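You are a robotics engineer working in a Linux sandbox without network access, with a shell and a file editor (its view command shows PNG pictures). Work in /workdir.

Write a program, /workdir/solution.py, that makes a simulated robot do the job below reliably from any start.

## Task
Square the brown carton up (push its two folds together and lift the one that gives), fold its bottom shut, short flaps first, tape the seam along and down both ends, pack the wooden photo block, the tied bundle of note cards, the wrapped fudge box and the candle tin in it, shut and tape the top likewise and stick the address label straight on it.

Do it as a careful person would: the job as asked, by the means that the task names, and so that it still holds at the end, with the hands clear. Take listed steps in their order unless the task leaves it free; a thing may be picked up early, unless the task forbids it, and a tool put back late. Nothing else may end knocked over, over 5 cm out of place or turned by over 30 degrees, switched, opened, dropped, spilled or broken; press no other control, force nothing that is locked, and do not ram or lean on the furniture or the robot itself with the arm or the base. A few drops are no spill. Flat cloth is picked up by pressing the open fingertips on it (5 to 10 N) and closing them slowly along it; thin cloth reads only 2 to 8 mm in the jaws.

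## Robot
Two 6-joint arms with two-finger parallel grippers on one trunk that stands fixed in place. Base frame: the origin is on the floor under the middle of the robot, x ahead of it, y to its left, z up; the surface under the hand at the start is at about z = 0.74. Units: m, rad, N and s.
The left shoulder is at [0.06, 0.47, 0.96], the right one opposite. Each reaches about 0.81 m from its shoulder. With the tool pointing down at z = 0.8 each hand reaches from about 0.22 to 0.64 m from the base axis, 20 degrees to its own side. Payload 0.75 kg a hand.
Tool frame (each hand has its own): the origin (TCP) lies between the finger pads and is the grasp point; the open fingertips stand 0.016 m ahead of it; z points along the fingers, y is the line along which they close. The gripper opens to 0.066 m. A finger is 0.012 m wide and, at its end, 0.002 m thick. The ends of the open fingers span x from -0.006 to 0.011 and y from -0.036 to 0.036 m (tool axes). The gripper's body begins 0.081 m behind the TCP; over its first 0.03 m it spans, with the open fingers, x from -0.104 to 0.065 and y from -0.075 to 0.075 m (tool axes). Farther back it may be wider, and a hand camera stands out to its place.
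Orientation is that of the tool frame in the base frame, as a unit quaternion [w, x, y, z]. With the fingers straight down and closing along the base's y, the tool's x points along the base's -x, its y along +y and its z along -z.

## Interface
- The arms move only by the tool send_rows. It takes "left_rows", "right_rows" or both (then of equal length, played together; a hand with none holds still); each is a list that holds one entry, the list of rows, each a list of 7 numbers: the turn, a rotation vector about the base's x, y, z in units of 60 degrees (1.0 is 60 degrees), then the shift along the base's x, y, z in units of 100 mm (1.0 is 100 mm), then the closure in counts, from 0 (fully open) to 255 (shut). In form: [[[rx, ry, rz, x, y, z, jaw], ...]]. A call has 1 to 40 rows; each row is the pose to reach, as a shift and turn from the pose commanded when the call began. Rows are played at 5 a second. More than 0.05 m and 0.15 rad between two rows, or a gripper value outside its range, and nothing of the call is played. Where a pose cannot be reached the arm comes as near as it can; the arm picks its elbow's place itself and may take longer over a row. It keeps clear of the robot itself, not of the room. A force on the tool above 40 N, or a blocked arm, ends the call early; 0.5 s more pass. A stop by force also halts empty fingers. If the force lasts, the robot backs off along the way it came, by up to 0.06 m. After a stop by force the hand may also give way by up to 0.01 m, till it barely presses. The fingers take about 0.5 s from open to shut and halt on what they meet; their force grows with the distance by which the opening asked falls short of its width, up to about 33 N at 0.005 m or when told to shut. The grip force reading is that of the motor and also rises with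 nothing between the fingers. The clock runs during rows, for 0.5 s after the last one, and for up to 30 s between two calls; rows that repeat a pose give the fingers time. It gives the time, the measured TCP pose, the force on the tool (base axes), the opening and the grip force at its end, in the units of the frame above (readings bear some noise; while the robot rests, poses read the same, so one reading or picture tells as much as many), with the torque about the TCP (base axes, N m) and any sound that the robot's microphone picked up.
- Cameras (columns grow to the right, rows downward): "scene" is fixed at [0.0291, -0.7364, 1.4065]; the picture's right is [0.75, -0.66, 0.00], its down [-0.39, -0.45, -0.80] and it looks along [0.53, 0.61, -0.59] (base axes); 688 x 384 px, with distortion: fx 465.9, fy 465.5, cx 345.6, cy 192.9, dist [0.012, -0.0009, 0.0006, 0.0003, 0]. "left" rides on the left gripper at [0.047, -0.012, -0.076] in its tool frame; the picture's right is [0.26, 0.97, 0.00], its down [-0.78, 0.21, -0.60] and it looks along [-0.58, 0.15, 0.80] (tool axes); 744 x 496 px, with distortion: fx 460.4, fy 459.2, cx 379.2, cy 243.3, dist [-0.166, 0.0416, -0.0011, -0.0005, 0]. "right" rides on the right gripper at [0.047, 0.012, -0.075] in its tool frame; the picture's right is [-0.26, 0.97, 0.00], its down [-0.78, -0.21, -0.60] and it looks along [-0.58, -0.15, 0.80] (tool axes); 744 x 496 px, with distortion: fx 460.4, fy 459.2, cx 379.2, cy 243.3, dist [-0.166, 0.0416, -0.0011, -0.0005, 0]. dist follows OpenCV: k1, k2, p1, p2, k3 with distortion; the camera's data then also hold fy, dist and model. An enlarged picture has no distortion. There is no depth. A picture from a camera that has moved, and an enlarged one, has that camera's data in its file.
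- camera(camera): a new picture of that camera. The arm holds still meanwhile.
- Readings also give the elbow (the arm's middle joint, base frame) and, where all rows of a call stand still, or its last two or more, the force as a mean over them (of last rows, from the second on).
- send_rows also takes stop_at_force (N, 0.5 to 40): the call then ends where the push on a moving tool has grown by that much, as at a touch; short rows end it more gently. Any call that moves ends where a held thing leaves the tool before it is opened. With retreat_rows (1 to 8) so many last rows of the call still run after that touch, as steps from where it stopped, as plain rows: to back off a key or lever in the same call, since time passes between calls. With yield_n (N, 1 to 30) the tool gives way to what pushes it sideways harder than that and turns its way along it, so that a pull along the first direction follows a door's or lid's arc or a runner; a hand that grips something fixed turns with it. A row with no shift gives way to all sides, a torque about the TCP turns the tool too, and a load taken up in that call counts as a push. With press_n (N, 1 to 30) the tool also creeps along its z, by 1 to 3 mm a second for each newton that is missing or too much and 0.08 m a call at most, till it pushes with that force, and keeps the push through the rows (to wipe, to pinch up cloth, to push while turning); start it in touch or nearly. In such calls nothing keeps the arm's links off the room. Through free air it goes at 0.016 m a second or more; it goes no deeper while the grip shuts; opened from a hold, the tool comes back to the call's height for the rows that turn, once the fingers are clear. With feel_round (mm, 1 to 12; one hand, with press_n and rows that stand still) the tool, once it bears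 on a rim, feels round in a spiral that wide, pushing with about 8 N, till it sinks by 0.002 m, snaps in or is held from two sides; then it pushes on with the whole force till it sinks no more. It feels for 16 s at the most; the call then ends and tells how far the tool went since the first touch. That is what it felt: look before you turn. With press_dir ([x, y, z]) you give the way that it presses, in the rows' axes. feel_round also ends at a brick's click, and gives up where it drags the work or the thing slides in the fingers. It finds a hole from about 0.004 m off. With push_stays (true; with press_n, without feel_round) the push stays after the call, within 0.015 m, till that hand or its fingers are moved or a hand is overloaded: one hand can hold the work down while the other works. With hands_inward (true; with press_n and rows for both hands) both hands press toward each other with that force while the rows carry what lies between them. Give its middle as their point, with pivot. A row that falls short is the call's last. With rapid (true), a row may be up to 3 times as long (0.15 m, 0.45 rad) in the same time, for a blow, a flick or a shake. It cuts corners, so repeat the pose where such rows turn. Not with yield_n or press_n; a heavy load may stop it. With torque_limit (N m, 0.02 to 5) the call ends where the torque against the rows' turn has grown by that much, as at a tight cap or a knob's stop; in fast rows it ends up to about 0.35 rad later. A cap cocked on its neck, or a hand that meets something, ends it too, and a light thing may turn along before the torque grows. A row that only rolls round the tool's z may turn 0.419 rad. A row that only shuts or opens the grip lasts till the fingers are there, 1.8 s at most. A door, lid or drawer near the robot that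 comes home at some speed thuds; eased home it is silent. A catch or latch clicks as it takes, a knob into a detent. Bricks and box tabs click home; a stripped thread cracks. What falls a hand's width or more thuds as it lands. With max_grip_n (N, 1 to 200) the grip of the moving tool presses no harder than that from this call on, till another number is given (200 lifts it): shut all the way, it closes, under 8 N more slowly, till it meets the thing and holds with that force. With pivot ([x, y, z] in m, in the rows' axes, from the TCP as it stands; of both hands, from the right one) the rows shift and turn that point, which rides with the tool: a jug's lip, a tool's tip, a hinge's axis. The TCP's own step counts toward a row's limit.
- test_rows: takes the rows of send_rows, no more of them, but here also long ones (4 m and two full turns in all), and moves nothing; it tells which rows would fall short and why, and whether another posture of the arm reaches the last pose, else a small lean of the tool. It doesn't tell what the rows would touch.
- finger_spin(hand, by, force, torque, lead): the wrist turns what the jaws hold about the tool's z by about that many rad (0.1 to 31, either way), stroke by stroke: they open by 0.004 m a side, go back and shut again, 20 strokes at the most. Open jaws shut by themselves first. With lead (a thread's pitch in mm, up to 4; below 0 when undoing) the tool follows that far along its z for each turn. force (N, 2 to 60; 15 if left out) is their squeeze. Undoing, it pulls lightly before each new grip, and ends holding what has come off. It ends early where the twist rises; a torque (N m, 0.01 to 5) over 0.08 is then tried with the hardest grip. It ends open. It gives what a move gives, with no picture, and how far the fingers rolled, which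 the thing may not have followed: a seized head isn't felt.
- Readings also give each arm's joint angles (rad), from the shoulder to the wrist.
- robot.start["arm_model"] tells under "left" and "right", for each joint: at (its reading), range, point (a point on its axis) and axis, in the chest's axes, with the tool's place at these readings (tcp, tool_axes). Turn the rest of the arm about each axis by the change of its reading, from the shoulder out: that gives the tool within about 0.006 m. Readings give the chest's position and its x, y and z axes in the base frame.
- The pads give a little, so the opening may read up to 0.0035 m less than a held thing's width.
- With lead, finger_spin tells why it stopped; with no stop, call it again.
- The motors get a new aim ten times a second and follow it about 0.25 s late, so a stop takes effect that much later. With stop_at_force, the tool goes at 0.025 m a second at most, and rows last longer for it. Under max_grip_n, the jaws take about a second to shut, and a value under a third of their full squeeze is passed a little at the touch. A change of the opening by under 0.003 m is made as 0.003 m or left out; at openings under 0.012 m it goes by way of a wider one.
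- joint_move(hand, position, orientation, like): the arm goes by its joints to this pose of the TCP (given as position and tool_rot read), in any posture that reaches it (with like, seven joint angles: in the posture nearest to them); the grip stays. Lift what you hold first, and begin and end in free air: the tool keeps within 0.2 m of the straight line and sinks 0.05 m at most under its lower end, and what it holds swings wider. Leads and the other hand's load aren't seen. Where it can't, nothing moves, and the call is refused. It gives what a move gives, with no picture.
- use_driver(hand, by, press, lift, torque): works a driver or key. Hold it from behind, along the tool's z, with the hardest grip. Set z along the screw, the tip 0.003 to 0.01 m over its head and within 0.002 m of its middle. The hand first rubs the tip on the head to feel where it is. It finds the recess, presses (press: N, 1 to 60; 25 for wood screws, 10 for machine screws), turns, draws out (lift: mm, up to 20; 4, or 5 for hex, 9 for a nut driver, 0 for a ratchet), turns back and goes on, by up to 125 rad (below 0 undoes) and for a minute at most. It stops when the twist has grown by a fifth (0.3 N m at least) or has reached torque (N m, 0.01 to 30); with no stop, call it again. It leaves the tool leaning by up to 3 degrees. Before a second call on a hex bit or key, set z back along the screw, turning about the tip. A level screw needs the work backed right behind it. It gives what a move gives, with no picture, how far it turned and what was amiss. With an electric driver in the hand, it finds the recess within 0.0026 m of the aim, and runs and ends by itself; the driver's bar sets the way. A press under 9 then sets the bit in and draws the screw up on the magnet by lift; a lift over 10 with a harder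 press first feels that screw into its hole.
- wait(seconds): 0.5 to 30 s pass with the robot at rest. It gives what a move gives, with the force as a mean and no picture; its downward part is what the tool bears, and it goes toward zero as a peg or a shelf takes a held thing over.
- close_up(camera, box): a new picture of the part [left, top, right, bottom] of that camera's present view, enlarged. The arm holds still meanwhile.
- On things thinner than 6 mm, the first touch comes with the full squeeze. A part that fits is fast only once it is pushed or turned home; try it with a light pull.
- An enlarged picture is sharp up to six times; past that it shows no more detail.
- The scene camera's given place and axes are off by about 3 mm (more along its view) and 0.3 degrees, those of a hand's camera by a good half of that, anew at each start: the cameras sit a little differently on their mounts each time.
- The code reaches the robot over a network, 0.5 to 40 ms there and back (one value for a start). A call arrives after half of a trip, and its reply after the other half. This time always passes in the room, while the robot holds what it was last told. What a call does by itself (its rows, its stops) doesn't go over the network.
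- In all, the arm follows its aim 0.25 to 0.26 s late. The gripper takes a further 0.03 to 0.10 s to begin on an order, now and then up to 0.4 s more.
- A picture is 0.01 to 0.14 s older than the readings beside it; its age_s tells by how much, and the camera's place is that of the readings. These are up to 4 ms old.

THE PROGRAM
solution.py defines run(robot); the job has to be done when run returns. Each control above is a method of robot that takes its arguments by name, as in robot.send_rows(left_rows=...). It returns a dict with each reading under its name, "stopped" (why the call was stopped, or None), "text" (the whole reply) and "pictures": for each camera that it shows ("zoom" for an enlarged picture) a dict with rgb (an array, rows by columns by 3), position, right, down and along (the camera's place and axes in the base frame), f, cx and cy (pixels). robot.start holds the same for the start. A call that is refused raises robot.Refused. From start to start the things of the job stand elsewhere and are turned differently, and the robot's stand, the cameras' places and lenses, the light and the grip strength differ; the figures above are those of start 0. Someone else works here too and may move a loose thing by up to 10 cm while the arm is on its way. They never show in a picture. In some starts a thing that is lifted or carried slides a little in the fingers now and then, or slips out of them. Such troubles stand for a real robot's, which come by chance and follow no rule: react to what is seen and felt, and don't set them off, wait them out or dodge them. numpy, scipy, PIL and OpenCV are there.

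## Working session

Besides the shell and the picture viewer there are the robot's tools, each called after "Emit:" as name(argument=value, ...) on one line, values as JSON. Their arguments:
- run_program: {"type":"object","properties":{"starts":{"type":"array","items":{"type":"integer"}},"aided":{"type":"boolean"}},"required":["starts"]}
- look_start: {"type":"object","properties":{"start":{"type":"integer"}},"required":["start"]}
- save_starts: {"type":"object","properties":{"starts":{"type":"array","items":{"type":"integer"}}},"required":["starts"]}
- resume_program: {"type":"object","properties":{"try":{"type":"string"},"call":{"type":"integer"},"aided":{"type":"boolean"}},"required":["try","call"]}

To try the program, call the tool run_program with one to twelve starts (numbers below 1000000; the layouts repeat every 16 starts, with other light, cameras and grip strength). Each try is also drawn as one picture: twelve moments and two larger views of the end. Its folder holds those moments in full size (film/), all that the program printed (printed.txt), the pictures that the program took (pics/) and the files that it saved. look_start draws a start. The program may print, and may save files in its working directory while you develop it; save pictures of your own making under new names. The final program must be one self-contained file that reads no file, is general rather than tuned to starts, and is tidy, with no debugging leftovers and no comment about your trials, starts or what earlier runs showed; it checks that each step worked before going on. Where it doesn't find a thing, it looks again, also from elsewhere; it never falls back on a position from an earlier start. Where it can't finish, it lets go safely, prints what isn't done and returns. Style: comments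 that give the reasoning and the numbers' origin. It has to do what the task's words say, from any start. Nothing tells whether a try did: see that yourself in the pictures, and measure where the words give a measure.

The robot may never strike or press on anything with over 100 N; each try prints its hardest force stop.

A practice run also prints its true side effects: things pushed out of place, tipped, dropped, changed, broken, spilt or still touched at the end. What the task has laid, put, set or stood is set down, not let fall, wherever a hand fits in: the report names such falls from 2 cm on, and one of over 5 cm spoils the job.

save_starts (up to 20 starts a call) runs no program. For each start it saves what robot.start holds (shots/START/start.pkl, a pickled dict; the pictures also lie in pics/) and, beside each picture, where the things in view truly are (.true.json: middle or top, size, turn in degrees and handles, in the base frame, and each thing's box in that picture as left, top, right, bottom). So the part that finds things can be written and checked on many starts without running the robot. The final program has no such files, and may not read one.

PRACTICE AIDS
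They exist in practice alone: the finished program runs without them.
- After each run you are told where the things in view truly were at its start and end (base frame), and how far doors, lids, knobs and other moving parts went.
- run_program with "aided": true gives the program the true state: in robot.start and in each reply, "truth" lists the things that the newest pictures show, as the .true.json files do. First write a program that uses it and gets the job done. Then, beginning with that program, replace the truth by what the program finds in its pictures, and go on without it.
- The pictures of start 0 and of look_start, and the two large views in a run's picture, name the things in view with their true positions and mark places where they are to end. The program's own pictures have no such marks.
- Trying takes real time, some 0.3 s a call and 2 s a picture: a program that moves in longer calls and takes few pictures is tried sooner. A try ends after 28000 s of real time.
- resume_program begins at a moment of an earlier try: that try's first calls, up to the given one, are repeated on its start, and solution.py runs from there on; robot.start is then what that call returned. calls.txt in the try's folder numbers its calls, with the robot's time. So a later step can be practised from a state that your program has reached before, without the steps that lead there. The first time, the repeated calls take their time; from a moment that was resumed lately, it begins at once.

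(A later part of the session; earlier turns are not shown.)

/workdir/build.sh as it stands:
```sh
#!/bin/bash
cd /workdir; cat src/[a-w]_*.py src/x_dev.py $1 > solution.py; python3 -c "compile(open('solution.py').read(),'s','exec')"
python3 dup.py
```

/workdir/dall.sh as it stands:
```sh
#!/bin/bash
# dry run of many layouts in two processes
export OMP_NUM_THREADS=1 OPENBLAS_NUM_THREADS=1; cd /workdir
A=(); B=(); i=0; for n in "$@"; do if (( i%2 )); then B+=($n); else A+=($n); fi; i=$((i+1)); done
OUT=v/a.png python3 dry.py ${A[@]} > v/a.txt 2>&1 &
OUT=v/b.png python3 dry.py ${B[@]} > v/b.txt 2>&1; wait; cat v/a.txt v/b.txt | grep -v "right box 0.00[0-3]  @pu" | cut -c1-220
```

View /workdir/v/m.png

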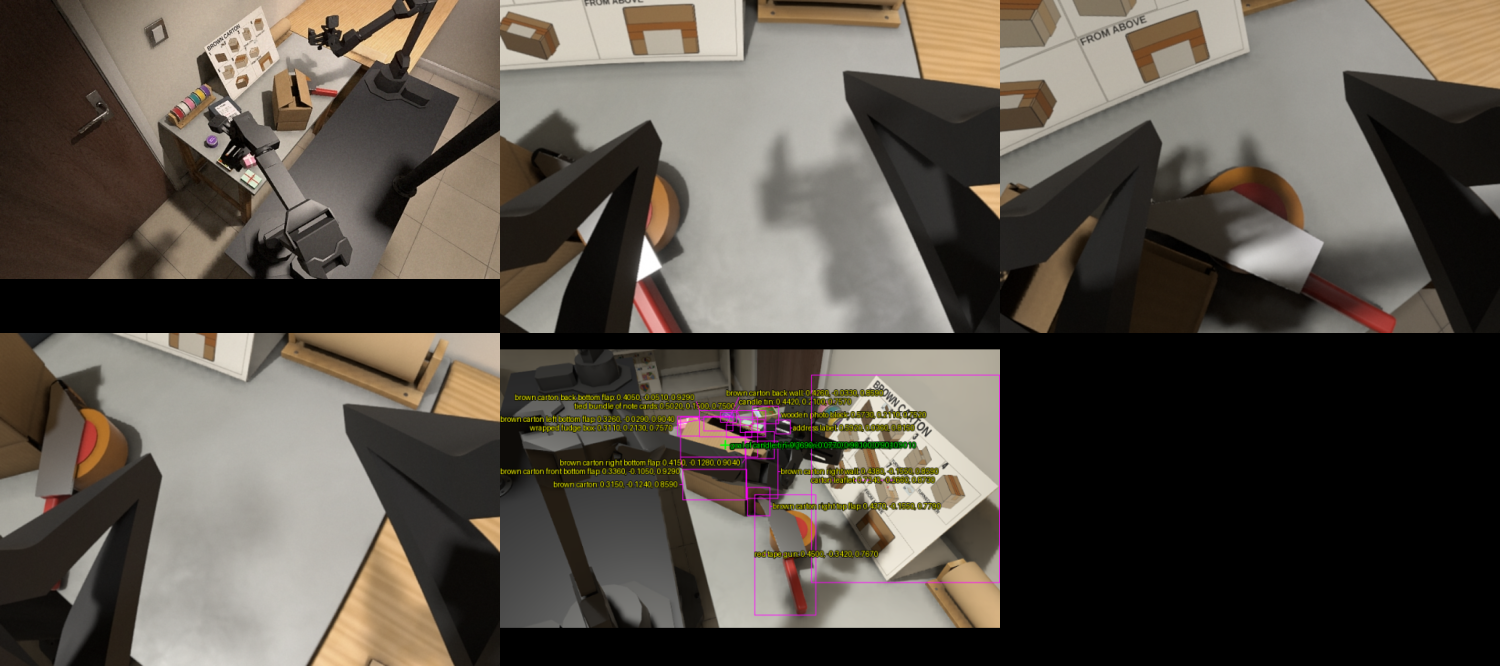

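```bash
cd /workdir; ./build.sh; ./dall.sh 0 1
```

```text
layout 0
    {'flat': [0.372, -0.26, -90.0, -85.0], 'work': [0.36, -0.08, -50.0], 'turn': [0.375, -0.2, -90.0], 'pack': [0.39, -0.27, -50.0]}
   raising (0.38, -0.57, 7.5)
   right ease 0.025 [-0.27  0.38  1.83  2.98 -0.91 -0.1 ] @travel:144<grip_handle:96<take_gun:112
   right ease 0.030 [-0.27  0.4   1.84  2.97 -0.87 -0.1 ] @grip_handle:98<take_gun:112<tape_once:267
   right ease 0.022 [-0.27  0.36  1.83  2.98 -0.93 -0.11] @return_gun:135<empty_hands:62<tape_once:269
   raising (0.38, -0.57, 7.5)
   right trunk 0.014  @roll_tape:193<lay_tape:224<tape_once:268
    calls 555 rows 4246 pics 62 picks 12 cpu 38
layout 1
    {'flat': [0.39, -0.06, -90.0, -65.0], 'work': [0.36, -0.02, -50.0], 'turn': [0.39, -0.0, -90.0], 'pack': [0.375, -0.25, -50.0]}
   raising (0.42, -0.48, 7.5)
   raising (0.38, -0.48, 5)
   right ease 0.034 [ 0.18  0.26  2.03  3.03 -0.88  0.34] @travel:144<grip_handle:96<take_gun:112
   right ease 0.037 [ 0.18  0.29  2.04  3.03 -0.84  0.34] @grip_handle:98<take_gun:112<tape_once:267
   right trunk 0.014  @roll_tape:193<lay_tape:224<tape_once:268
   right ease 0.031 [ 0.18  0.24  2.02  3.03 -0.91  0.34] @return_gun:135<empty_hands:62<tape_once:269
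    calls 556 rows 4173 pics 61 picks 13 cpu 43
```

Emit:
run_program(starts=[50,51,53,55,60,62,63,48,49,57,58,52], aided=true)

```text
start 50: the program ran to its end; ended at 1952 s after 819 calls; force stops 0; side effects: none; picture: runs/100_start50/film.png
truly, at the start (base frame, m): brown carton middle [0.482, -0.1, 0.742], turned -77.0 degrees; wooden photo block middle [0.345, 0.037, 0.752], turned -90.0 degrees; brown carton inside top [0.441, -0.109, 0.813], turned -77.0 degrees; tied bundle of note cards middle [0.474, 0.098, 0.75], turned -127.0 degrees; wrapped fudge box middle [0.37, 0.159, 0.757], turned -38.0 degrees; candle tin middle [0.493, 0.222, 0.757], turned 71.0 degrees; address label middle [0.643, 0.127, 0.815], turned -69.0 degrees; brown carton left bottom flap middle [0.397, -0.089, 0.748], turned to 0.0 degrees (shut 90.0, open 0.0); brown carton front bottom flap middle [0.4, -0.119, 0.742], turned to 0.0 degrees (shut 90.0, open 0.0); brown carton left wall middle [0.475, -0.07, 0.748], turned to 2.0 degrees (shut 90.0, open 0.0); brown carton back bottom flap middle [0.432, -0.255, 0.751], turned to 0.0 degrees (shut 90.0, open 0.0); brown carton right bottom flap middle [0.443, -0.284, 0.744], turned to -0.0 degrees (shut 90.0, open 0.0); brown carton back wall middle [0.514, -0.236, 0.751], turned to 178.0 degrees (shut 90.0, open 0.0); brown carton left top flap middle [0.553, -0.052, 0.748], turned to 0.0 degrees (shut 90.0, open 0.0); label feeder middle [0.667, 0.136, 0.777], turned -69.0 degrees; brown carton front top flap middle [0.564, -0.081, 0.742], turned to 0.0 degrees (shut 90.0, open 0.0)
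truly, at the end (base frame, m): brown carton middle [0.453, -0.177, 0.79], turned -91.0 degrees; address label middle [0.376, -0.171, 0.84], turned 176.0 degrees; red tape gun middle [0.504, -0.482, 0.769], turned 22.0 degrees; brown carton right wall middle [0.379, -0.278, 0.79], turned to 88.7 degrees (shut 90.0, open 0.0); brown carton right top flap middle [0.379, -0.243, 0.834], turned to 89.9 degrees (shut 90.0, open 0.0); cardboard base middle [0.378, -0.861, 0.745], turned 80.0 degrees
truly, parts that move: brown carton left bottom flap turns from 90 (shut) to 0 (open) degrees: 0 at the start, 0 to 148.1 on the way, 89.7 at the end; brown carton front bottom flap turns from 90 (shut) to 0 (open) degrees: 0 at the start, 0 to 90.4 on the way, 90 at the end; brown carton left wall turns from 90 (shut) to 0 (open) degrees: 2 at the start, 2 to 130.6 on the way, 88.7 at the end; brown carton back bottom flap turns from 90 (shut) to 0 (open) degrees: 0 at the start, 0 to 90.3 on the way, 90 at the end; brown carton right bottom flap turns from 90 (shut) to 0 (open) degrees: -0 at the start, -0.6 to 148.3 on the way, 89.7 at the end; brown carton back wall turns from 90 (shut) to 0 (open) degrees: 178 at the start, 49.4 to 178 on the way, 91.3 at the end; brown carton left top flap turns from 90 (shut) to 0 (open) degrees: 0 at the start, 0 to 147.9 on the way, 89.9 at the end; brown carton front top flap turns from 90 (shut) to 0 (open) degrees: 0 at the start, -106.5 to 90.3 on the way, 90.3 at the end

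start 51: the program ran to its end; ended at 1739 s after 721 calls; force stops 4, the hardest at 42 N; side effects: none; picture: runs/100_start51/film.png
truly, at the start (base frame, m): wooden photo block middle [0.36, -0.028, 0.752], turned -15.0 degrees; brown carton inside top [0.288, -0.248, 0.813], turned -85.0 degrees; tied bundle of note cards middle [0.475, -0.039, 0.75], turned -48.0 degrees; wrapped fudge box middle [0.324, 0.067, 0.757], turned 96.0 degrees; candle tin middle [0.424, 0.082, 0.757], turned 16.0 degrees; address label middle [0.578, -0.054, 0.815], turned -99.0 degrees; brown carton back wall middle [0.342, -0.384, 0.751], turned to 178.0 degrees (shut 90.0, open 0.0); brown carton back top flap middle [0.425, -0.377, 0.751], turned to 0.0 degrees (shut 90.0, open 0.0); brown carton front top flap middle [0.413, -0.237, 0.742], turned to 0.0 degrees (shut 90.0, open 0.0); brown carton left wall middle [0.327, -0.214, 0.748], turned to 2.0 degrees (shut 90.0, open 0.0); brown carton left top flap middle [0.407, -0.208, 0.748], turned to 0.0 degrees (shut 90.0, open 0.0); brown carton right wall middle [0.344, -0.414, 0.744], turned to 2.0 degrees (shut 90.0, open 0.0); brown carton right top flap middle [0.424, -0.407, 0.744], turned to -0.0 degrees (shut 90.0, open 0.0); brown carton back bottom flap middle [0.258, -0.391, 0.751], turned to 0.0 degrees (shut 90.0, open 0.0); brown carton front bottom flap middle [0.246, -0.251, 0.742], turned to 0.0 degrees (shut 90.0, open 0.0); brown carton left bottom flap middle [0.248, -0.221, 0.748], turned to 0.0 degrees (shut 90.0, open 0.0)
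truly, at the end (base frame, m): brown carton middle [0.474, -0.224, 0.79], turned -44.0 degrees; wooden photo block middle [0.434, -0.261, 0.757], turned -49.0 degrees; brown carton inside top [0.425, -0.276, 0.748], turned -44.0 degrees; tied bundle of note cards middle [0.469, -0.335, 0.757], turned -47.0 degrees; wrapped fudge box middle [0.435, -0.237, 0.787], turned 136.0 degrees; candle tin middle [0.383, -0.304, 0.769], turned -39.0 degrees; address label middle [0.578, -0.054, 0.815], turned -99.0 degrees; brown carton left top flap middle [0.352, -0.207, 0.87], turned to -1.4 degrees (shut 90.0, open 0.0); brown carton back top flap middle [0.357, -0.354, 0.855], turned to -61.7 degrees (shut 90.0, open 0.0); brown carton front top flap middle [0.495, -0.203, 0.857], turned to -57.9 degrees (shut 90.0, open 0.0); brown carton right top flap middle [0.483, -0.333, 0.862], turned to 39.8 degrees (shut 90.0, open 0.0); brown carton left wall middle [0.353, -0.208, 0.79], turned to 88.1 degrees (shut 90.0, open 0.0); brown carton back wall middle [0.378, -0.331, 0.79], turned to 91.9 degrees (shut 90.0, open 0.0); brown carton right wall middle [0.5, -0.348, 0.79], turned to 88.1 degrees (shut 90.0, open 0.0); brown carton left bottom flap middle [0.379, -0.231, 0.745], turned to 89.7 degrees (shut 90.0, open 0.0); brown carton back bottom flap middle [0.403, -0.306, 0.742], turned to 90.0 degrees (shut 90.0, open 0.0)
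truly, parts that move: brown carton back wall turns from 90 (shut) to 0 (open) degrees: 178 at the start, 46.8 to 178 on the way, 91.9 at the end; brown carton back top flap turns from 90 (shut) to 0 (open) degrees: 0 at the start, -106.6 to 2.2 on the way, -61.7 at the end; brown carton front top flap turns from 90 (shut) to 0 (open) degrees: 0 at the start, -100.3 to 3.7 on the way, -57.9 at the end; brown carton left wall turns from 90 (shut) to 0 (open) degrees: 2 at the start, 2 to 133.2 on the way, 88.1 at the end; brown carton left top flap turns from 90 (shut) to 0 (open) degrees: 0 at the start, -1.9 to 0 on the way, -1.4 at the end; brown carton right wall turns from 90 (shut) to 0 (open) degrees: 2 at the start, 2 to 133.2 on the way, 88.1 at the end; brown carton right top flap turns from 90 (shut) to 0 (open) degrees: -0 at the start, -0 to 76 on the way, 39.8 at the end; brown carton back bottom flap turns from 90 (shut) to 0 (open) degrees: 0 at the start, 0 to 90.3 on the way, 90 at the end

start 53: the program ran to its end; ended at 2166 s after 867 calls; force stops 0; side effects: none; picture: runs/100_start53/film.png
truly, at the start (base frame, m): wooden photo block middle [0.341, 0.111, 0.752], turned -27.0 degrees; brown carton inside top [0.4, -0.105, 0.813], turned -111.0 degrees; tied bundle of note cards middle [0.469, 0.076, 0.75], turned -93.0 degrees; wrapped fudge box middle [0.357, 0.246, 0.757], turned -118.0 degrees; candle tin middle [0.544, 0.282, 0.757], turned 92.0 degrees; address label middle [0.57, 0.135, 0.815], turned -103.0 degrees; brown carton back bottom flap middle [0.31, -0.22, 0.751], turned to 0.0 degrees (shut 90.0, open 0.0); brown carton front bottom flap middle [0.361, -0.089, 0.742], turned to 0.0 degrees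 (shut 90.0, open 0.0); brown carton left bottom flap middle [0.375, -0.063, 0.748], turned to 0.0 degrees (shut 90.0, open 0.0); brown carton back wall middle [0.388, -0.25, 0.751], turned to 178.0 degrees (shut 90.0, open 0.0); brown carton left wall middle [0.45, -0.092, 0.748], turned to 2.0 degrees (shut 90.0, open 0.0); brown carton back top flap middle [0.466, -0.281, 0.751], turned to 0.0 degrees (shut 90.0, open 0.0); brown carton left top flap middle [0.524, -0.121, 0.748], turned to 0.0 degrees (shut 90.0, open 0.0); brown carton front top flap middle [0.517, -0.151, 0.742], turned to 0.0 degrees (shut 90.0, open 0.0)
truly, at the end (base frame, m): brown carton middle [0.432, -0.046, 0.79], turned -44.0 degrees; brown carton inside top [0.382, -0.098, 0.748], turned -44.0 degrees; tied bundle of note cards middle [0.436, -0.144, 0.757], turned -44.0 degrees; address label middle [0.384, -0.098, 0.84], turned -136.0 degrees; cardboard base middle [0.271, -0.75, 0.745], turned 97.0 degrees; red tape gun middle [0.495, -0.489, 0.769], turned 4.0 degrees
truly, parts that move: brown carton back bottom flap turns from 90 (shut) to 0 (open) degrees: 0 at the start, 0 to 90.4 on the way, 90 at the end; brown carton front bottom flap turns from 90 (shut) to 0 (open) degrees: 0 at the start, 0 to 90.3 on the way, 90 at the end; brown carton left bottom flap turns from 90 (shut) to 0 (open) degrees: 0 at the start, 0 to 149 on the way, 89.7 at the end; brown carton back wall turns from 90 (shut) to 0 (open) degrees: 178 at the start, 48.9 to 178 on the way, 91.4 at the end; brown carton left wall turns from 90 (shut) to 0 (open) degrees: 2 at the start, 2 to 131.1 on the way, 88.6 at the end; brown carton back top flap turns from 90 (shut) to 0 (open) degrees: 0 at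 the start, -104.9 to 90.4 on the way, 90.2 at the end; brown carton left top flap turns from 90 (shut) to 0 (open) degrees: 0 at the start, 0 to 148.3 on the way, 90 at the end; brown carton front top flap turns from 90 (shut) to 0 (open) degrees: 0 at the start, -104.9 to 90.4 on the way, 90.3 at the end

start 55: the program ran to its end; ended at 2185 s after 893 calls; force stops 0; side effects: none; picture: runs/100_start55/film.png
truly, at the start (base frame, m): brown carton middle [0.386, -0.067, 0.742], turned -82.0 degrees; wooden photo block middle [0.324, 0.089, 0.752], turned -87.0 degrees; brown carton inside top [0.345, -0.073, 0.813], turned -82.0 degrees; tied bundle of note cards middle [0.449, 0.167, 0.75], turned -148.0 degrees; wrapped fudge box middle [0.354, 0.162, 0.757], turned -88.0 degrees; candle tin middle [0.413, 0.276, 0.757], turned 54.0 degrees; address label middle [0.611, 0.119, 0.815], turned -84.0 degrees; brown carton left wall middle [0.382, -0.037, 0.748], turned to 2.0 degrees (shut 90.0, open 0.0); brown carton left bottom flap middle [0.303, -0.048, 0.748], turned to 0.0 degrees (shut 90.0, open 0.0); brown carton front bottom flap middle [0.303, -0.079, 0.742], turned to 0.0 degrees (shut 90.0, open 0.0); brown carton left top flap middle [0.461, -0.025, 0.748], turned to 0.0 degrees (shut 90.0, open 0.0); brown carton front top flap middle [0.469, -0.054, 0.742], turned to 0.0 degrees (shut 90.0, open 0.0); brown carton back wall middle [0.407, -0.205, 0.751], turned to 178.0 degrees (shut 90.0, open 0.0); brown carton back bottom flap middle [0.324, -0.217, 0.751], turned to 0.0 degrees (shut 90.0, open 0.0); brown carton right bottom flap middle [0.332, -0.246, 0.744], turned to -0.0 degrees (shut 90.0, open 0.0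); brown carton right wall middle [0.411, -0.235, 0.744], turned to 2.0 degrees (shut 90.0, open 0.0)
truly, at the end (base frame, m): brown carton middle [0.402, -0.171, 0.79], turned -87.0 degrees; address label middle [0.332, -0.173, 0.84], turned -176.0 degrees; red tape gun middle [0.462, -0.475, 0.769], turned -1.0 degrees; cardboard base middle [0.429, -0.746, 0.745], turned 86.0 degrees; brown carton right wall middle [0.335, -0.276, 0.79], turned to 89.5 degrees (shut 90.0, open 0.0); brown carton right top flap middle [0.334, -0.241, 0.834], turned to 90.0 degrees (shut 90.0, open 0.0)
truly, parts that move: brown carton left wall turns from 90 (shut) to 0 (open) degrees: 2 at the start, 2 to 131.3 on the way, 89.5 at the end; brown carton left bottom flap turns from 90 (shut) to 0 (open) degrees: 0 at the start, 0 to 148.7 on the way, 89.7 at the end; brown carton front bottom flap turns from 90 (shut) to 0 (open) degrees: 0 at the start, 0 to 90.3 on the way, 90 at the end; brown carton left top flap turns from 90 (shut) to 0 (open) degrees: 0 at the start, 0 to 148.9 on the way, 90 at the end; brown carton front top flap turns from 90 (shut) to 0 (open) degrees: 0 at the start, -105.3 to 90.4 on the way, 90.3 at the end; brown carton back wall turns from 90 (shut) to 0 (open) degrees: 178 at the start, 48.7 to 178 on the way, 90.5 at the end; brown carton back bottom flap turns from 90 (shut) to 0 (open) degrees: 0 at the start, 0 to 90.4 on the way, 90 at the end; brown carton right bottom flap turns from 90 (shut) to 0 (open) degrees: -0 at the start, -0.1 to 148.3 on the way, 89.7 at the end

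start 60: the program ran to its end; ended at 2837 s after 1184 calls; force stops 0; side effects: none; picture: runs/100_start60/film.png
truly, at the start (base frame, m): brown carton middle [0.434, -0.226, 0.742], turned -107.0 degrees; wooden photo block middle [0.323, 0.01, 0.752], turned -93.0 degrees; brown carton inside top [0.394, -0.214, 0.813], turned -107.0 degrees; tied bundle of note cards middle [0.292, -0.101, 0.75], turned 173.0 degrees; wrapped fudge box middle [0.458, -0.004, 0.757], turned -145.0 degrees; candle tin middle [0.374, 0.105, 0.757], turned -63.0 degrees; address label middle [0.592, 0.036, 0.815], turned -67.0 degrees; brown carton left bottom flap middle [0.366, -0.174, 0.748], turned to 0.0 degrees (shut 90.0, open 0.0); brown carton front bottom flap middle [0.354, -0.202, 0.742], turned to 0.0 degrees (shut 90.0, open 0.0); brown carton left wall middle [0.443, -0.197, 0.748], turned to 2.0 degrees (shut 90.0, open 0.0); brown carton back bottom flap middle [0.314, -0.336, 0.751], turned to 0.0 degrees (shut 90.0, open 0.0); brown carton back wall middle [0.394, -0.36, 0.751], turned to 178.0 degrees (shut 90.0, open 0.0); brown carton right wall middle [0.385, -0.389, 0.744], turned to 2.0 degrees (shut 90.0, open 0.0); brown carton left top flap middle [0.519, -0.22, 0.748], turned to 0.0 degrees (shut 90.0, open 0.0); brown carton front top flap middle [0.514, -0.25, 0.742], turned to 0.0 degrees (shut 90.0, open 0.0); brown carton back top flap middle [0.474, -0.384, 0.751], turned to 0.0 degrees (shut 90.0, open 0.0)
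truly, at the end (base frame, m): brown carton middle [0.434, -0.051, 0.79], turned -46.0 degrees; wooden photo block middle [0.332, -0.052, 0.759], turned -47.0 degrees; wrapped fudge box middle [0.406, -0.079, 0.761], turned 134.0 degrees; candle tin middle [0.356, -0.127, 0.761], turned -110.0 degrees; address label middle [0.592, 0.036, 0.815], turned -67.0 degrees; carton leaflet middle [0.724, -0.266, 0.873], turned -90.0 degrees; brown carton left wall middle [0.313, -0.029, 0.79], turned to 89.2 degrees (shut 90.0, open 0.0); brown carton right wall middle [0.454, -0.175, 0.79], turned to 89.2 degrees (shut 90.0, open 0.0); brown carton left top flap middle [0.338, -0.054, 0.834], turned to 90.0 degrees (shut 90.0, open 0.0); brown carton right top flap middle [0.429, -0.15, 0.834], turned to 90.0 degrees (shut 90.0, open 0.0); brown carton back top flap middle [0.358, -0.128, 0.838], turned to 90.0 degrees (shut 90.0, open 0.0); brown carton front top flap middle [0.409, -0.076, 0.838], turned to 90.3 degrees (shut 90.0, open 0.0); brown carton back wall middle [0.332, -0.153, 0.79], turned to 90.8 degrees (shut 90.0, open 0.0); red tape gun middle [0.511, -0.631, 0.769], turned 2.0 degrees; label feeder middle [0.616, 0.047, 0.777], turned -67.0 degrees
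truly, parts that move: brown carton left bottom flap turns from 90 (shut) to 0 (open) degrees: 0 at the start, 0 to 148.4 on the way, 89.7 at the end; brown carton front bottom flap turns from 90 (shut) to 0 (open) degrees: 0 at the start, 0 to 90.3 on the way, 90 at the end; brown carton left wall turns from 90 (shut) to 0 (open) degrees: 2 at the start, 2 to 132.6 on the way, 89.2 at the end; brown carton back bottom flap turns from 90 (shut) to 0 (open) degrees: 0 at the start, 0 to 90.3 on the way, 90 at the end; brown carton back wall turns from 90 (shut) to 0 (open) degrees: 178 at the start, 47.4 to 178 on the way, 90.8 at the end; brown carton right wall turns from 90 (shut) to 0 (open) degrees: 2 at the start, 2 to 132.6 on the way, 89.2 at the end; brown carton left top flap turns from 90 (shut) to 0 (open) degrees: 0 at the start, 0 to 148.4 on the way, 90 at the end; brown carton front top flap turns from 90 (shut) to 0 (open) degrees: 0 at the start, -100.3 to 90.4 on the way, 90.3 at the end

start 62: the program ran to its end; ended at 298 s after 157 calls; force stops 0; side effects: none; picture: runs/100_start62/film.png
truly, at the start (base frame, m): brown carton middle [0.456, -0.062, 0.742], turned -79.0 degrees; wooden photo block middle [0.321, 0.079, 0.752], turned 146.0 degrees; brown carton inside top [0.415, -0.07, 0.813], turned -79.0 degrees; tied bundle of note cards middle [0.445, 0.092, 0.75], turned -95.0 degrees; wrapped fudge box middle [0.304, 0.262, 0.757], turned 26.0 degrees; candle tin middle [0.409, 0.22, 0.757], turned -83.0 degrees; address label middle [0.572, 0.182, 0.815], turned -53.0 degrees; brown carton left bottom flap middle [0.372, -0.047, 0.748], turned to 0.0 degrees (shut 90.0, open 0.0); brown carton front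 bottom flap middle [0.374, -0.078, 0.742], turned to 0.0 degrees (shut 90.0, open 0.0); brown carton left wall middle [0.451, -0.033, 0.748], turned to 2.0 degrees (shut 90.0, open 0.0); brown carton back bottom flap middle [0.4, -0.215, 0.751], turned to 0.0 degrees (shut 90.0, open 0.0); brown carton right bottom flap middle [0.409, -0.244, 0.744], turned to -0.0 degrees (shut 90.0, open 0.0); brown carton back wall middle [0.482, -0.2, 0.751], turned to 178.0 degrees (shut 90.0, open 0.0); brown carton left top flap middle [0.529, -0.018, 0.748], turned to 0.0 degrees (shut 90.0, open 0.0); brown carton right wall middle [0.488, -0.23, 0.744], turned to 2.0 degrees (shut 90.0, open 0.0); brown carton front top flap middle [0.539, -0.047, 0.742], turned to 0.0 degrees (shut 90.0, open 0.0)
truly, at the end (base frame, m): brown carton middle [0.456, -0.062, 0.742], turned -79.0 degrees; wooden photo block middle [0.32, 0.078, 0.752], turned 146.0 degrees; brown carton inside top [0.415, -0.07, 0.813], turned -79.0 degrees; tied bundle of note cards middle [0.377, 0.313, 0.75], turned 90.0 degrees; wrapped fudge box middle [0.304, 0.262, 0.757], turned 26.0 degrees; candle tin middle [0.566, 0.315, 0.757], turned -37.0 degrees; address label middle [0.572, 0.182, 0.815], turned -53.0 degrees; brown carton left bottom flap middle [0.372, -0.047, 0.748], turned to 0.0 degrees (shut 90.0, open 0.0); brown carton left wall middle [0.451, -0.033, 0.748], turned to 2.0 degrees (shut 90.0, open 0.0); brown carton front bottom flap middle [0.374, -0.078, 0.742], turned to 0.0 degrees (shut 90.0, open 0.0); brown carton left top flap middle [0.529, -0.018, 0.748], turned to 0.0 degrees (shut 90.0, open 0.0); brown carton front top flap middle [0.539, -0.047, 0.742], turned to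 0.0 degrees (shut 90.0, open 0.0); label feeder middle [0.593, 0.198, 0.777], turned -53.0 degrees; brown carton back bottom flap middle [0.4, -0.215, 0.751], turned to 0.0 degrees (shut 90.0, open 0.0); brown carton back wall middle [0.482, -0.2, 0.751], turned to 178.0 degrees (shut 90.0, open 0.0); brown carton right bottom flap middle [0.409, -0.244, 0.744], turned to -0.0 degrees (shut 90.0, open 0.0)
truly, parts that move: brown carton left bottom flap turns from 90 (shut) to 0 (open) degrees: 0 at the start, 0 to 0 on the way, 0 at the end; brown carton front bottom flap turns from 90 (shut) to 0 (open) degrees: 0 at the start, 0 to 0 on the way, 0 at the end; brown carton left wall turns from 90 (shut) to 0 (open) degrees: 2 at the start, 2 to 2 on the way, 2 at the end; brown carton back bottom flap turns from 90 (shut) to 0 (open) degrees: 0 at the start, 0 to 0 on the way, 0 at the end; brown carton right bottom flap turns from 90 (shut) to 0 (open) degrees: -0 at the start, -0 to -0 on the way, -0 at the end; brown carton back wall turns from 90 (shut) to 0 (open) degrees: 178 at the start, 178 to 178 on the way, 178 at the end; brown carton left top flap turns from 90 (shut) to 0 (open) degrees: 0 at the start, 0 to 0 on the way, 0 at the end; brown carton right wall turns from 90 (shut) to 0 (open) degrees: 2 at the start, 2 to 2 on the way, 2 at the end

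start 63: the program ran to its end; ended at 434 s after 217 calls; force stops 0; side effects: gift cards is still touched; picture: runs/100_start63/film.png
truly, at the start (base frame, m): brown carton middle [0.412, -0.117, 0.742], turned -108.0 degrees; wooden photo block middle [0.334, 0.068, 0.752], turned -99.0 degrees; brown carton inside top [0.372, -0.103, 0.813], turned -108.0 degrees; tied bundle of note cards middle [0.471, 0.064, 0.75], turned -57.0 degrees; wrapped fudge box middle [0.403, 0.172, 0.757], turned 76.0 degrees; candle tin middle [0.489, 0.232, 0.757], turned 77.0 degrees; address label middle [0.593, 0.147, 0.815], turned -115.0 degrees; brown carton left bottom flap middle [0.345, -0.063, 0.748], turned to 0.0 degrees (shut 90.0, open 0.0); brown carton front bottom flap middle [0.332, -0.09, 0.742], turned to 0.0 degrees (shut 90.0, open 0.0); brown carton left wall middle [0.421, -0.088, 0.748], turned to 2.0 degrees (shut 90.0, open 0.0); brown carton back bottom flap middle [0.288, -0.223, 0.751], turned to 0.0 degrees (shut 90.0, open 0.0); brown carton back wall middle [0.368, -0.249, 0.751], turned to 178.0 degrees (shut 90.0, open 0.0); brown carton left top flap middle [0.497, -0.113, 0.748], turned to 0.0 degrees (shut 90.0, open 0.0); brown carton front top flap middle [0.491, -0.143, 0.742], turned to 0.0 degrees (shut 90.0, open 0.0); label feeder middle [0.616, 0.136, 0.777], turned -115.0 degrees; brown carton back top flap middle [0.448, -0.276, 0.751], turned to 0.0 degrees (shut 90.0, open 0.0)
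truly, at the end (base frame, m): brown carton middle [0.412, -0.117, 0.742], turned -108.0 degrees; wooden photo block middle [0.328, 0.315, 0.752], turned -89.0 degrees; brown carton inside top [0.372, -0.103, 0.813], turned -108.0 degrees; tied bundle of note cards middle [0.528, 0.315, 0.803], turned 90.0 degrees; wrapped fudge box middle [0.512, 0.294, 0.757], turned 90.0 degrees; candle tin middle [0.489, 0.232, 0.757], turned 77.0 degrees; address label middle [0.593, 0.147, 0.815], turned -115.0 degrees; label feeder middle [0.616, 0.136, 0.777], turned -115.0 degrees; red tape gun middle [0.463, -0.478, 0.769], turned 2.0 degrees; cardboard base middle [0.317, -0.806, 0.745], turned 56.0 degrees; brown carton left wall middle [0.421, -0.088, 0.748], turned to 2.0 degrees (shut 90.0, open 0.0); brown carton left bottom flap middle [0.345, -0.063, 0.748], turned to 0.0 degrees (shut 90.0, open 0.0); brown carton left top flap middle [0.497, -0.113, 0.748], turned to 0.0 degrees (shut 90.0, open 0.0); brown carton right wall middle [0.358, -0.278, 0.744], turned to 2.0 degrees (shut 90.0, open 0.0)
truly, parts that move: brown carton left bottom flap turns from 90 (shut) to 0 (open) degrees: 0 at the start, 0 to 0 on the way, 0 at the end; brown carton front bottom flap turns from 90 (shut) to 0 (open) degrees: 0 at the start, 0 to 0 on the way, 0 at the end; brown carton left wall turns from 90 (shut) to 0 (open) degrees: 2 at the start, 2 to 2 on the way, 2 at the end; brown carton back bottom flap turns from 90 (shut) to 0 (open) degrees: 0 at the start, 0 to 0 on the way, 0 at the end; brown carton back wall turns from 90 (shut) to 0 (open) degrees: 178 at the start, 178 to 178 on the way, 178 at the end; brown carton left top flap turns from 90 (shut) to 0 (open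) degrees: 0 at the start, 0 to 0 on the way, 0 at the end; brown carton front top flap turns from 90 (shut) to 0 (open) degrees: 0 at the start, 0 to 0 on the way, 0 at the end; brown carton back top flap turns from 90 (shut) to 0 (open) degrees: 0 at the start, 0 to 0 on the way, 0 at the end

start 48: the program ran to its end; ended at 2365 s after 861 calls; force stops 0; side effects: none; picture: runs/100_start48/film.png
truly, at the start (base frame, m): brown carton middle [0.433, -0.187, 0.742], turned -98.0 degrees; wooden photo block middle [0.381, 0.142, 0.752], turned -179.0 degrees; brown carton inside top [0.391, -0.181, 0.813], turned -98.0 degrees; tied bundle of note cards middle [0.4, 0.017, 0.75], turned -112.0 degrees; wrapped fudge box middle [0.485, 0.18, 0.757], turned 86.0 degrees; candle tin middle [0.301, -0.026, 0.757], turned -81.0 degrees; address label middle [0.538, 0.02, 0.815], turned -74.0 degrees; brown carton left bottom flap middle [0.358, -0.146, 0.748], turned to 0.0 degrees (shut 90.0, open 0.0); brown carton front bottom flap middle [0.35, -0.175, 0.742], turned to 0.0 degrees (shut 90.0, open 0.0); brown carton left wall middle [0.437, -0.157, 0.748], turned to 2.0 degrees (shut 90.0, open 0.0); brown carton back bottom flap middle [0.33, -0.313, 0.751], turned to 0.0 degrees (shut 90.0, open 0.0); brown carton back wall middle [0.413, -0.325, 0.751], turned to 178.0 degrees (shut 90.0, open 0.0); brown carton right bottom flap middle [0.33, -0.344, 0.744], turned to -0.0 degrees (shut 90.0, open 0.0); brown carton right wall middle [0.409, -0.355, 0.744], turned to 2.0 degrees (shut 90.0, open 0.0); brown carton left top flap middle [0.516, -0.169, 0.748], turned to 0.0 degrees (shut 90.0, open 0.0); brown carton front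 top flap middle [0.516, -0.199, 0.742], turned to 0.0 degrees (shut 90.0, open 0.0)
truly, at the end (base frame, m): brown carton middle [0.395, -0.231, 0.79], turned -66.0 degrees; wrapped fudge box middle [0.359, -0.246, 0.76], turned 114.0 degrees; address label middle [0.326, -0.256, 0.84], turned -159.0 degrees; brown carton front top flap middle [0.363, -0.245, 0.838], turned to 90.2 degrees (shut 90.0, open 0.0); brown carton left top flap middle [0.302, -0.199, 0.834], turned to 90.0 degrees (shut 90.0, open 0.0); brown carton right top flap middle [0.356, -0.32, 0.834], turned to 90.1 degrees (shut 90.0, open 0.0); brown carton back top flap middle [0.296, -0.274, 0.838], turned to 90.3 degrees (shut 90.0, open 0.0); brown carton left wall middle [0.288, -0.166, 0.79], turned to 90.2 degrees (shut 90.0, open 0.0); label feeder middle [0.563, 0.027, 0.777], turned -74.0 degrees; brown carton right wall middle [0.37, -0.353, 0.79], turned to 90.2 degrees (shut 90.0, open 0.0); carton leaflet middle [0.718, -0.276, 0.873], turned -88.0 degrees; brown carton back wall middle [0.263, -0.288, 0.79], turned to 89.8 degrees (shut 90.0, open 0.0)
truly, parts that move: brown carton left bottom flap turns from 90 (shut) to 0 (open) degrees: 0 at the start, 0 to 147.6 on the way, 89.7 at the end; brown carton front bottom flap turns from 90 (shut) to 0 (open) degrees: 0 at the start, 0 to 90.3 on the way, 90 at the end; brown carton left wall turns from 90 (shut) to 0 (open) degrees: 2 at the start, 2 to 132.7 on the way, 90.2 at the end; brown carton back bottom flap turns from 90 (shut) to 0 (open) degrees: 0 at the start, 0 to 90.4 on the way, 90 at the end; brown carton back wall turns from 90 (shut) to 0 (open) degrees: 178 at the start, 47.3 to 178 on the way, 89.8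 at the end; brown carton right bottom flap turns from 90 (shut) to 0 (open) degrees: -0 at the start, -0.3 to 148.4 on the way, 89.7 at the end; brown carton right wall turns from 90 (shut) to 0 (open) degrees: 2 at the start, 2 to 132.7 on the way, 90.2 at the end; brown carton left top flap turns from 90 (shut) to 0 (open) degrees: 0 at the start, 0 to 146 on the way, 90 at the end

start 49: the program ran to its end; ended at 2988 s after 1261 calls; force stops 0; side effects: none; picture: runs/100_start49/film.png
truly, at the start (base frame, m): brown carton middle [0.437, -0.073, 0.742], turned -117.0 degrees; wooden photo block middle [0.345, 0.162, 0.752], turned 94.0 degrees; brown carton inside top [0.4, -0.054, 0.813], turned -117.0 degrees; tied bundle of note cards middle [0.431, 0.299, 0.75], turned 155.0 degrees; wrapped fudge box middle [0.306, 0.262, 0.757], turned 103.0 degrees; candle tin middle [0.455, 0.133, 0.757], turned -135.0 degrees; address label middle [0.566, 0.227, 0.815], turned -75.0 degrees; brown carton back bottom flap middle [0.299, -0.16, 0.751], turned to 0.0 degrees (shut 90.0, open 0.0); brown carton right bottom flap middle [0.289, -0.189, 0.744], turned to -0.0 degrees (shut 90.0, open 0.0); brown carton front bottom flap middle [0.362, -0.036, 0.742], turned to 0.0 degrees (shut 90.0, open 0.0); brown carton left bottom flap middle [0.379, -0.01, 0.748], turned to 0.0 degrees (shut 90.0, open 0.0); brown carton back wall middle [0.374, -0.198, 0.751], turned to 178.0 degrees (shut 90.0, open 0.0); brown carton left wall middle [0.451, -0.046, 0.748], turned to 2.0 degrees (shut 90.0, open 0.0); brown carton back top flap middle [0.449, -0.236, 0.751], turned to 0.0 degrees (shut 90.0, open 0.0); brown carton front top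 flap middle [0.512, -0.111, 0.742], turned to 0.0 degrees (shut 90.0, open 0.0); brown carton left top flap middle [0.522, -0.083, 0.748], turned to 0.0 degrees (shut 90.0, open 0.0)
truly, at the end (base frame, m): brown carton middle [0.399, -0.089, 0.79], turned -89.0 degrees; address label middle [0.321, -0.092, 0.84], turned -179.0 degrees; red tape gun middle [0.439, -0.419, 0.769], turned -7.0 degrees; cardboard base middle [0.484, -0.748, 0.745], turned 121.0 degrees
truly, parts that move: brown carton back bottom flap turns from 90 (shut) to 0 (open) degrees: 0 at the start, 0 to 90.3 on the way, 90 at the end; brown carton right bottom flap turns from 90 (shut) to 0 (open) degrees: -0 at the start, -0.4 to 147.6 on the way, 89.7 at the end; brown carton front bottom flap turns from 90 (shut) to 0 (open) degrees: 0 at the start, 0 to 90.3 on the way, 90 at the end; brown carton left bottom flap turns from 90 (shut) to 0 (open) degrees: 0 at the start, 0 to 148 on the way, 89.7 at the end; brown carton back wall turns from 90 (shut) to 0 (open) degrees: 178 at the start, 51 to 178 on the way, 92 at the end; brown carton left wall turns from 90 (shut) to 0 (open) degrees: 2 at the start, 2 to 129 on the way, 88 at the end; brown carton back top flap turns from 90 (shut) to 0 (open) degrees: 0 at the start, -106.6 to 90.4 on the way, 90.3 at the end; brown carton front top flap turns from 90 (shut) to 0 (open) degrees: 0 at the start, -103.9 to 90.3 on the way, 90.3 at the end

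start 57: the program ran to its end; ended at 1107 s after 402 calls; force stops 0; side effects: none; picture: runs/100_start57/film.png
truly, at the start (base frame, m): brown carton middle [0.45, -0.099, 0.742], turned -90.0 degrees; wooden photo block middle [0.352, 0.093, 0.752], turned -87.0 degrees; brown carton inside top [0.408, -0.099, 0.813], turned -90.0 degrees; tied bundle of note cards middle [0.443, 0.129, 0.75], turned 171.0 degrees; wrapped fudge box middle [0.34, 0.181, 0.757], turned 23.0 degrees; candle tin middle [0.315, 0.275, 0.757], turned 67.0 degrees; address label middle [0.598, 0.122, 0.815], turned -73.0 degrees; label feeder middle [0.623, 0.129, 0.777], turned -73.0 degrees; brown carton left bottom flap middle [0.37, -0.069, 0.748], turned to 0.0 degrees (shut 90.0, open 0.0); brown carton front bottom flap middle [0.366, -0.099, 0.742], turned to 0.0 degrees (shut 90.0, open 0.0); brown carton left wall middle [0.45, -0.068, 0.748], turned to 2.0 degrees (shut 90.0, open 0.0); brown carton left top flap middle [0.53, -0.068, 0.748], turned to 0.0 degrees (shut 90.0, open 0.0); brown carton back bottom flap middle [0.367, -0.239, 0.751], turned to 0.0 degrees (shut 90.0, open 0.0); brown carton right bottom flap middle [0.371, -0.269, 0.744], turned to -0.0 degrees (shut 90.0, open 0.0); brown carton front top flap middle [0.534, -0.098, 0.742], turned to 0.0 degrees (shut 90.0, open 0.0); brown carton back wall middle [0.451, -0.238, 0.751], turned to 178.0 degrees (shut 90.0, open 0.0)
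truly, at the end (base frame, m): brown carton middle [0.246, 0.028, 0.859], turned -47.0 degrees; tied bundle of note cards middle [0.53, 0.31, 0.75], turned -90.0 degrees; wrapped fudge box middle [0.611, 0.306, 0.757], turned 0.0 degrees; address label middle [0.598, 0.122, 0.815], turned -73.0 degrees; brown carton left wall middle [0.229, 0.151, 0.859], turned to 89.0 degrees (shut 90.0, open 0.0); brown carton back bottom flap middle [0.326, 0.101, 0.907], turned to 90.2 degrees (shut 90.0, open 0.0); brown carton back wall middle [0.352, 0.126, 0.859], turned to 91.0 degrees (shut 90.0, open 0.0); brown carton front bottom flap middle [0.272, 0.053, 0.907], turned to 90.3 degrees (shut 90.0, open 0.0); brown carton left top flap middle [0.229, 0.151, 0.779], turned to 0.0 degrees (shut 90.0, open 0.0); brown carton right bottom flap middle [0.345, 0.029, 0.903], turned to 90.0 degrees (shut 90.0, open 0.0); red tape gun middle [0.459, -0.446, 0.769], turned 15.0 degrees; brown carton right wall middle [0.369, 0.003, 0.859], turned to 89.0 degrees (shut 90.0, open 0.0); cardboard base middle [0.509, -0.775, 0.745], turned 112.0 degrees
truly, parts that move: brown carton left bottom flap turns from 90 (shut) to 0 (open) degrees: 0 at the start, 0 to 148.2 on the way, 90 at the end; brown carton front bottom flap turns from 90 (shut) to 0 (open) degrees: 0 at the start, 0 to 90.4 on the way, 90.3 at the end; brown carton left wall turns from 90 (shut) to 0 (open) degrees: 2 at the start, 2 to 131.1 on the way, 89 at the end; brown carton left top flap turns from 90 (shut) to 0 (open) degrees: 0 at the start, 0 to 0 on the way, 0 at the end; brown carton back bottom flap turns from 90 (shut) to 0 (open) degrees: 0 at the start, 0 to 90.4 on the way, 90.2 at the end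; brown carton right bottom flap turns from 90 (shut) to 0 (open) degrees: -0 at the start, -0.3 to 148.6 on the way, 90 at the end; brown carton front top flap turns from 90 (shut) to 0 (open) degrees: 0 at the start, -0.3 to 2.8 on the way, 1.2 at the end; brown carton back wall turns from 90 (shut) to 0 (open) degrees: 178 at the start, 48.9 to 178 on the way, 91 at the end

start 58: the program ran to its end; ended at 1938 s after 819 calls; force stops 0; side effects: none; picture: runs/100_start58/film.png
truly, at the start (base frame, m): brown carton middle [0.454, -0.179, 0.742], turned -71.0 degrees; wooden photo block middle [0.366, 0.084, 0.752], turned -50.0 degrees; brown carton inside top [0.414, -0.192, 0.813], turned -71.0 degrees; tied bundle of note cards middle [0.479, 0.007, 0.75], turned 180.0 degrees; wrapped fudge box middle [0.521, 0.182, 0.757], turned -101.0 degrees; candle tin middle [0.409, 0.186, 0.757], turned -26.0 degrees; address label middle [0.589, 0.02, 0.815], turned -68.0 degrees; brown carton left bottom flap middle [0.369, -0.176, 0.748], turned to 0.0 degrees (shut 90.0, open 0.0); brown carton front bottom flap middle [0.375, -0.205, 0.742], turned to 0.0 degrees (shut 90.0, open 0.0); brown carton back bottom flap middle [0.419, -0.338, 0.751], turned to 0.0 degrees (shut 90.0, open 0.0); brown carton left wall middle [0.445, -0.15, 0.748], turned to 2.0 degrees (shut 90.0, open 0.0); brown carton right bottom flap middle [0.433, -0.365, 0.744], turned to -0.0 degrees (shut 90.0, open 0.0); brown carton back wall middle [0.499, -0.311, 0.751], turned to 178.0 degrees (shut 90.0, open 0.0); label feeder middle [0.613, 0.03, 0.777], turned -68.0 degrees; brown carton right wall middle [0.508, -0.34, 0.744], turned to 2.0 degrees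 (shut 90.0, open 0.0); brown carton left top flap middle [0.52, -0.125, 0.748], turned to 0.0 degrees (shut 90.0, open 0.0)
truly, at the end (base frame, m): brown carton middle [0.433, -0.214, 0.79], turned -50.0 degrees; tied bundle of note cards middle [0.427, -0.316, 0.757], turned 130.0 degrees; address label middle [0.376, -0.261, 0.84], turned -143.0 degrees; brown carton back top flap middle [0.352, -0.285, 0.838], turned to 90.2 degrees (shut 90.0, open 0.0); brown carton right top flap middle [0.42, -0.312, 0.834], turned to 90.0 degrees (shut 90.0, open 0.0); brown carton back wall middle [0.324, -0.308, 0.79], turned to 91.4 degrees (shut 90.0, open 0.0); red tape gun middle [0.506, -0.583, 0.769], turned 9.0 degrees; brown carton right wall middle [0.444, -0.339, 0.79], turned to 88.6 degrees (shut 90.0, open 0.0); brown carton front top flap middle [0.405, -0.237, 0.838], turned to 90.3 degrees (shut 90.0, open 0.0); brown carton left top flap middle [0.337, -0.21, 0.834], turned to 90.0 degrees (shut 90.0, open 0.0); brown carton back bottom flap middle [0.352, -0.285, 0.742], turned to 90.0 degrees (shut 90.0, open 0.0)
truly, parts that move: brown carton left bottom flap turns from 90 (shut) to 0 (open) degrees: 0 at the start, 0 to 148 on the way, 89.7 at the end; brown carton front bottom flap turns from 90 (shut) to 0 (open) degrees: 0 at the start, 0 to 90.4 on the way, 90 at the end; brown carton back bottom flap turns from 90 (shut) to 0 (open) degrees: 0 at the start, 0 to 90.3 on the way, 90 at the end; brown carton left wall turns from 90 (shut) to 0 (open) degrees: 2 at the start, 2 to 133.6 on the way, 88.6 at the end; brown carton right bottom flap turns from 90 (shut) to 0 (open) degrees: -0 at the start, -0.2 to 149.4 on the way, 89.7 at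 the end; brown carton back wall turns from 90 (shut) to 0 (open) degrees: 178 at the start, 46.4 to 178 on the way, 91.4 at the end; brown carton right wall turns from 90 (shut) to 0 (open) degrees: 2 at the start, 2 to 95.6 on the way, 88.6 at the end; brown carton left top flap turns from 90 (shut) to 0 (open) degrees: 0 at the start, 0 to 147.8 on the way, 90 at the end

start 52: the program ran to its end; ended at 2021 s after 846 calls; force stops 0; side effects: none; picture: runs/100_start52/film.png
truly, at the start (base frame, m): brown carton middle [0.428, -0.221, 0.742], turned -71.0 degrees; wooden photo block middle [0.412, 0.171, 0.752], turned -85.0 degrees; brown carton inside top [0.388, -0.234, 0.813], turned -71.0 degrees; tied bundle of note cards middle [0.368, -0.044, 0.75], turned 19.0 degrees; wrapped fudge box middle [0.339, 0.067, 0.757], turned -98.0 degrees; candle tin middle [0.306, 0.181, 0.757], turned 35.0 degrees; address label middle [0.572, 0.096, 0.815], turned -78.0 degrees; brown carton left wall middle [0.418, -0.192, 0.748], turned to 2.0 degrees (shut 90.0, open 0.0); brown carton back wall middle [0.472, -0.353, 0.751], turned to 178.0 degrees (shut 90.0, open 0.0); brown carton left bottom flap middle [0.342, -0.218, 0.748], turned to 0.0 degrees (shut 90.0, open 0.0); brown carton front bottom flap middle [0.348, -0.247, 0.742], turned to 0.0 degrees (shut 90.0, open 0.0); brown carton back bottom flap middle [0.393, -0.38, 0.751], turned to 0.0 degrees (shut 90.0, open 0.0); brown carton right wall middle [0.482, -0.382, 0.744], turned to 2.0 degrees (shut 90.0, open 0.0); brown carton right bottom flap middle [0.406, -0.407, 0.744], turned to -0.0 degrees (shut 90.0, open 0.0); brown carton left top flap middle [0.494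, -0.167, 0.748], turned to 0.0 degrees (shut 90.0, open 0.0); brown carton front top flap middle [0.507, -0.194, 0.742], turned to 0.0 degrees (shut 90.0, open 0.0)
truly, at the end (base frame, m): brown carton middle [0.408, -0.212, 0.79], turned -91.0 degrees; address label middle [0.331, -0.21, 0.84], turned 178.0 degrees; brown carton right top flap middle [0.334, -0.278, 0.834], turned to 90.0 degrees (shut 90.0, open 0.0); brown carton right wall middle [0.333, -0.313, 0.79], turned to 89.4 degrees (shut 90.0, open 0.0); red tape gun middle [0.511, -0.606, 0.769], turned 4.0 degrees; brown carton back top flap middle [0.3, -0.211, 0.838], turned to 90.3 degrees (shut 90.0, open 0.0); cardboard base middle [0.374, -0.861, 0.745], turned 76.0 degrees; brown carton front top flap middle [0.372, -0.212, 0.838], turned to 90.3 degrees (shut 90.0, open 0.0)
truly, parts that move: brown carton left wall turns from 90 (shut) to 0 (open) degrees: 2 at the start, 2 to 132 on the way, 89.4 at the end; brown carton back wall turns from 90 (shut) to 0 (open) degrees: 178 at the start, 48 to 178 on the way, 90.6 at the end; brown carton left bottom flap turns from 90 (shut) to 0 (open) degrees: 0 at the start, 0 to 148.3 on the way, 89.7 at the end; brown carton front bottom flap turns from 90 (shut) to 0 (open) degrees: 0 at the start, 0 to 90.3 on the way, 90 at the end; brown carton back bottom flap turns from 90 (shut) to 0 (open) degrees: 0 at the start, 0 to 90.4 on the way, 90 at the end; brown carton right wall turns from 90 (shut) to 0 (open) degrees: 2 at the start, 2 to 94.4 on the way, 89.4 at the end; brown carton right bottom flap turns from 90 (shut) to 0 (open) degrees: -0 at the start, -0 to 148.4 on the way, 89.7 at the end; brown carton left top flap turns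 from 90 (shut) to 0 (open) degrees: 0 at the start, 0 to 148.4 on the way, 90 at the end
```

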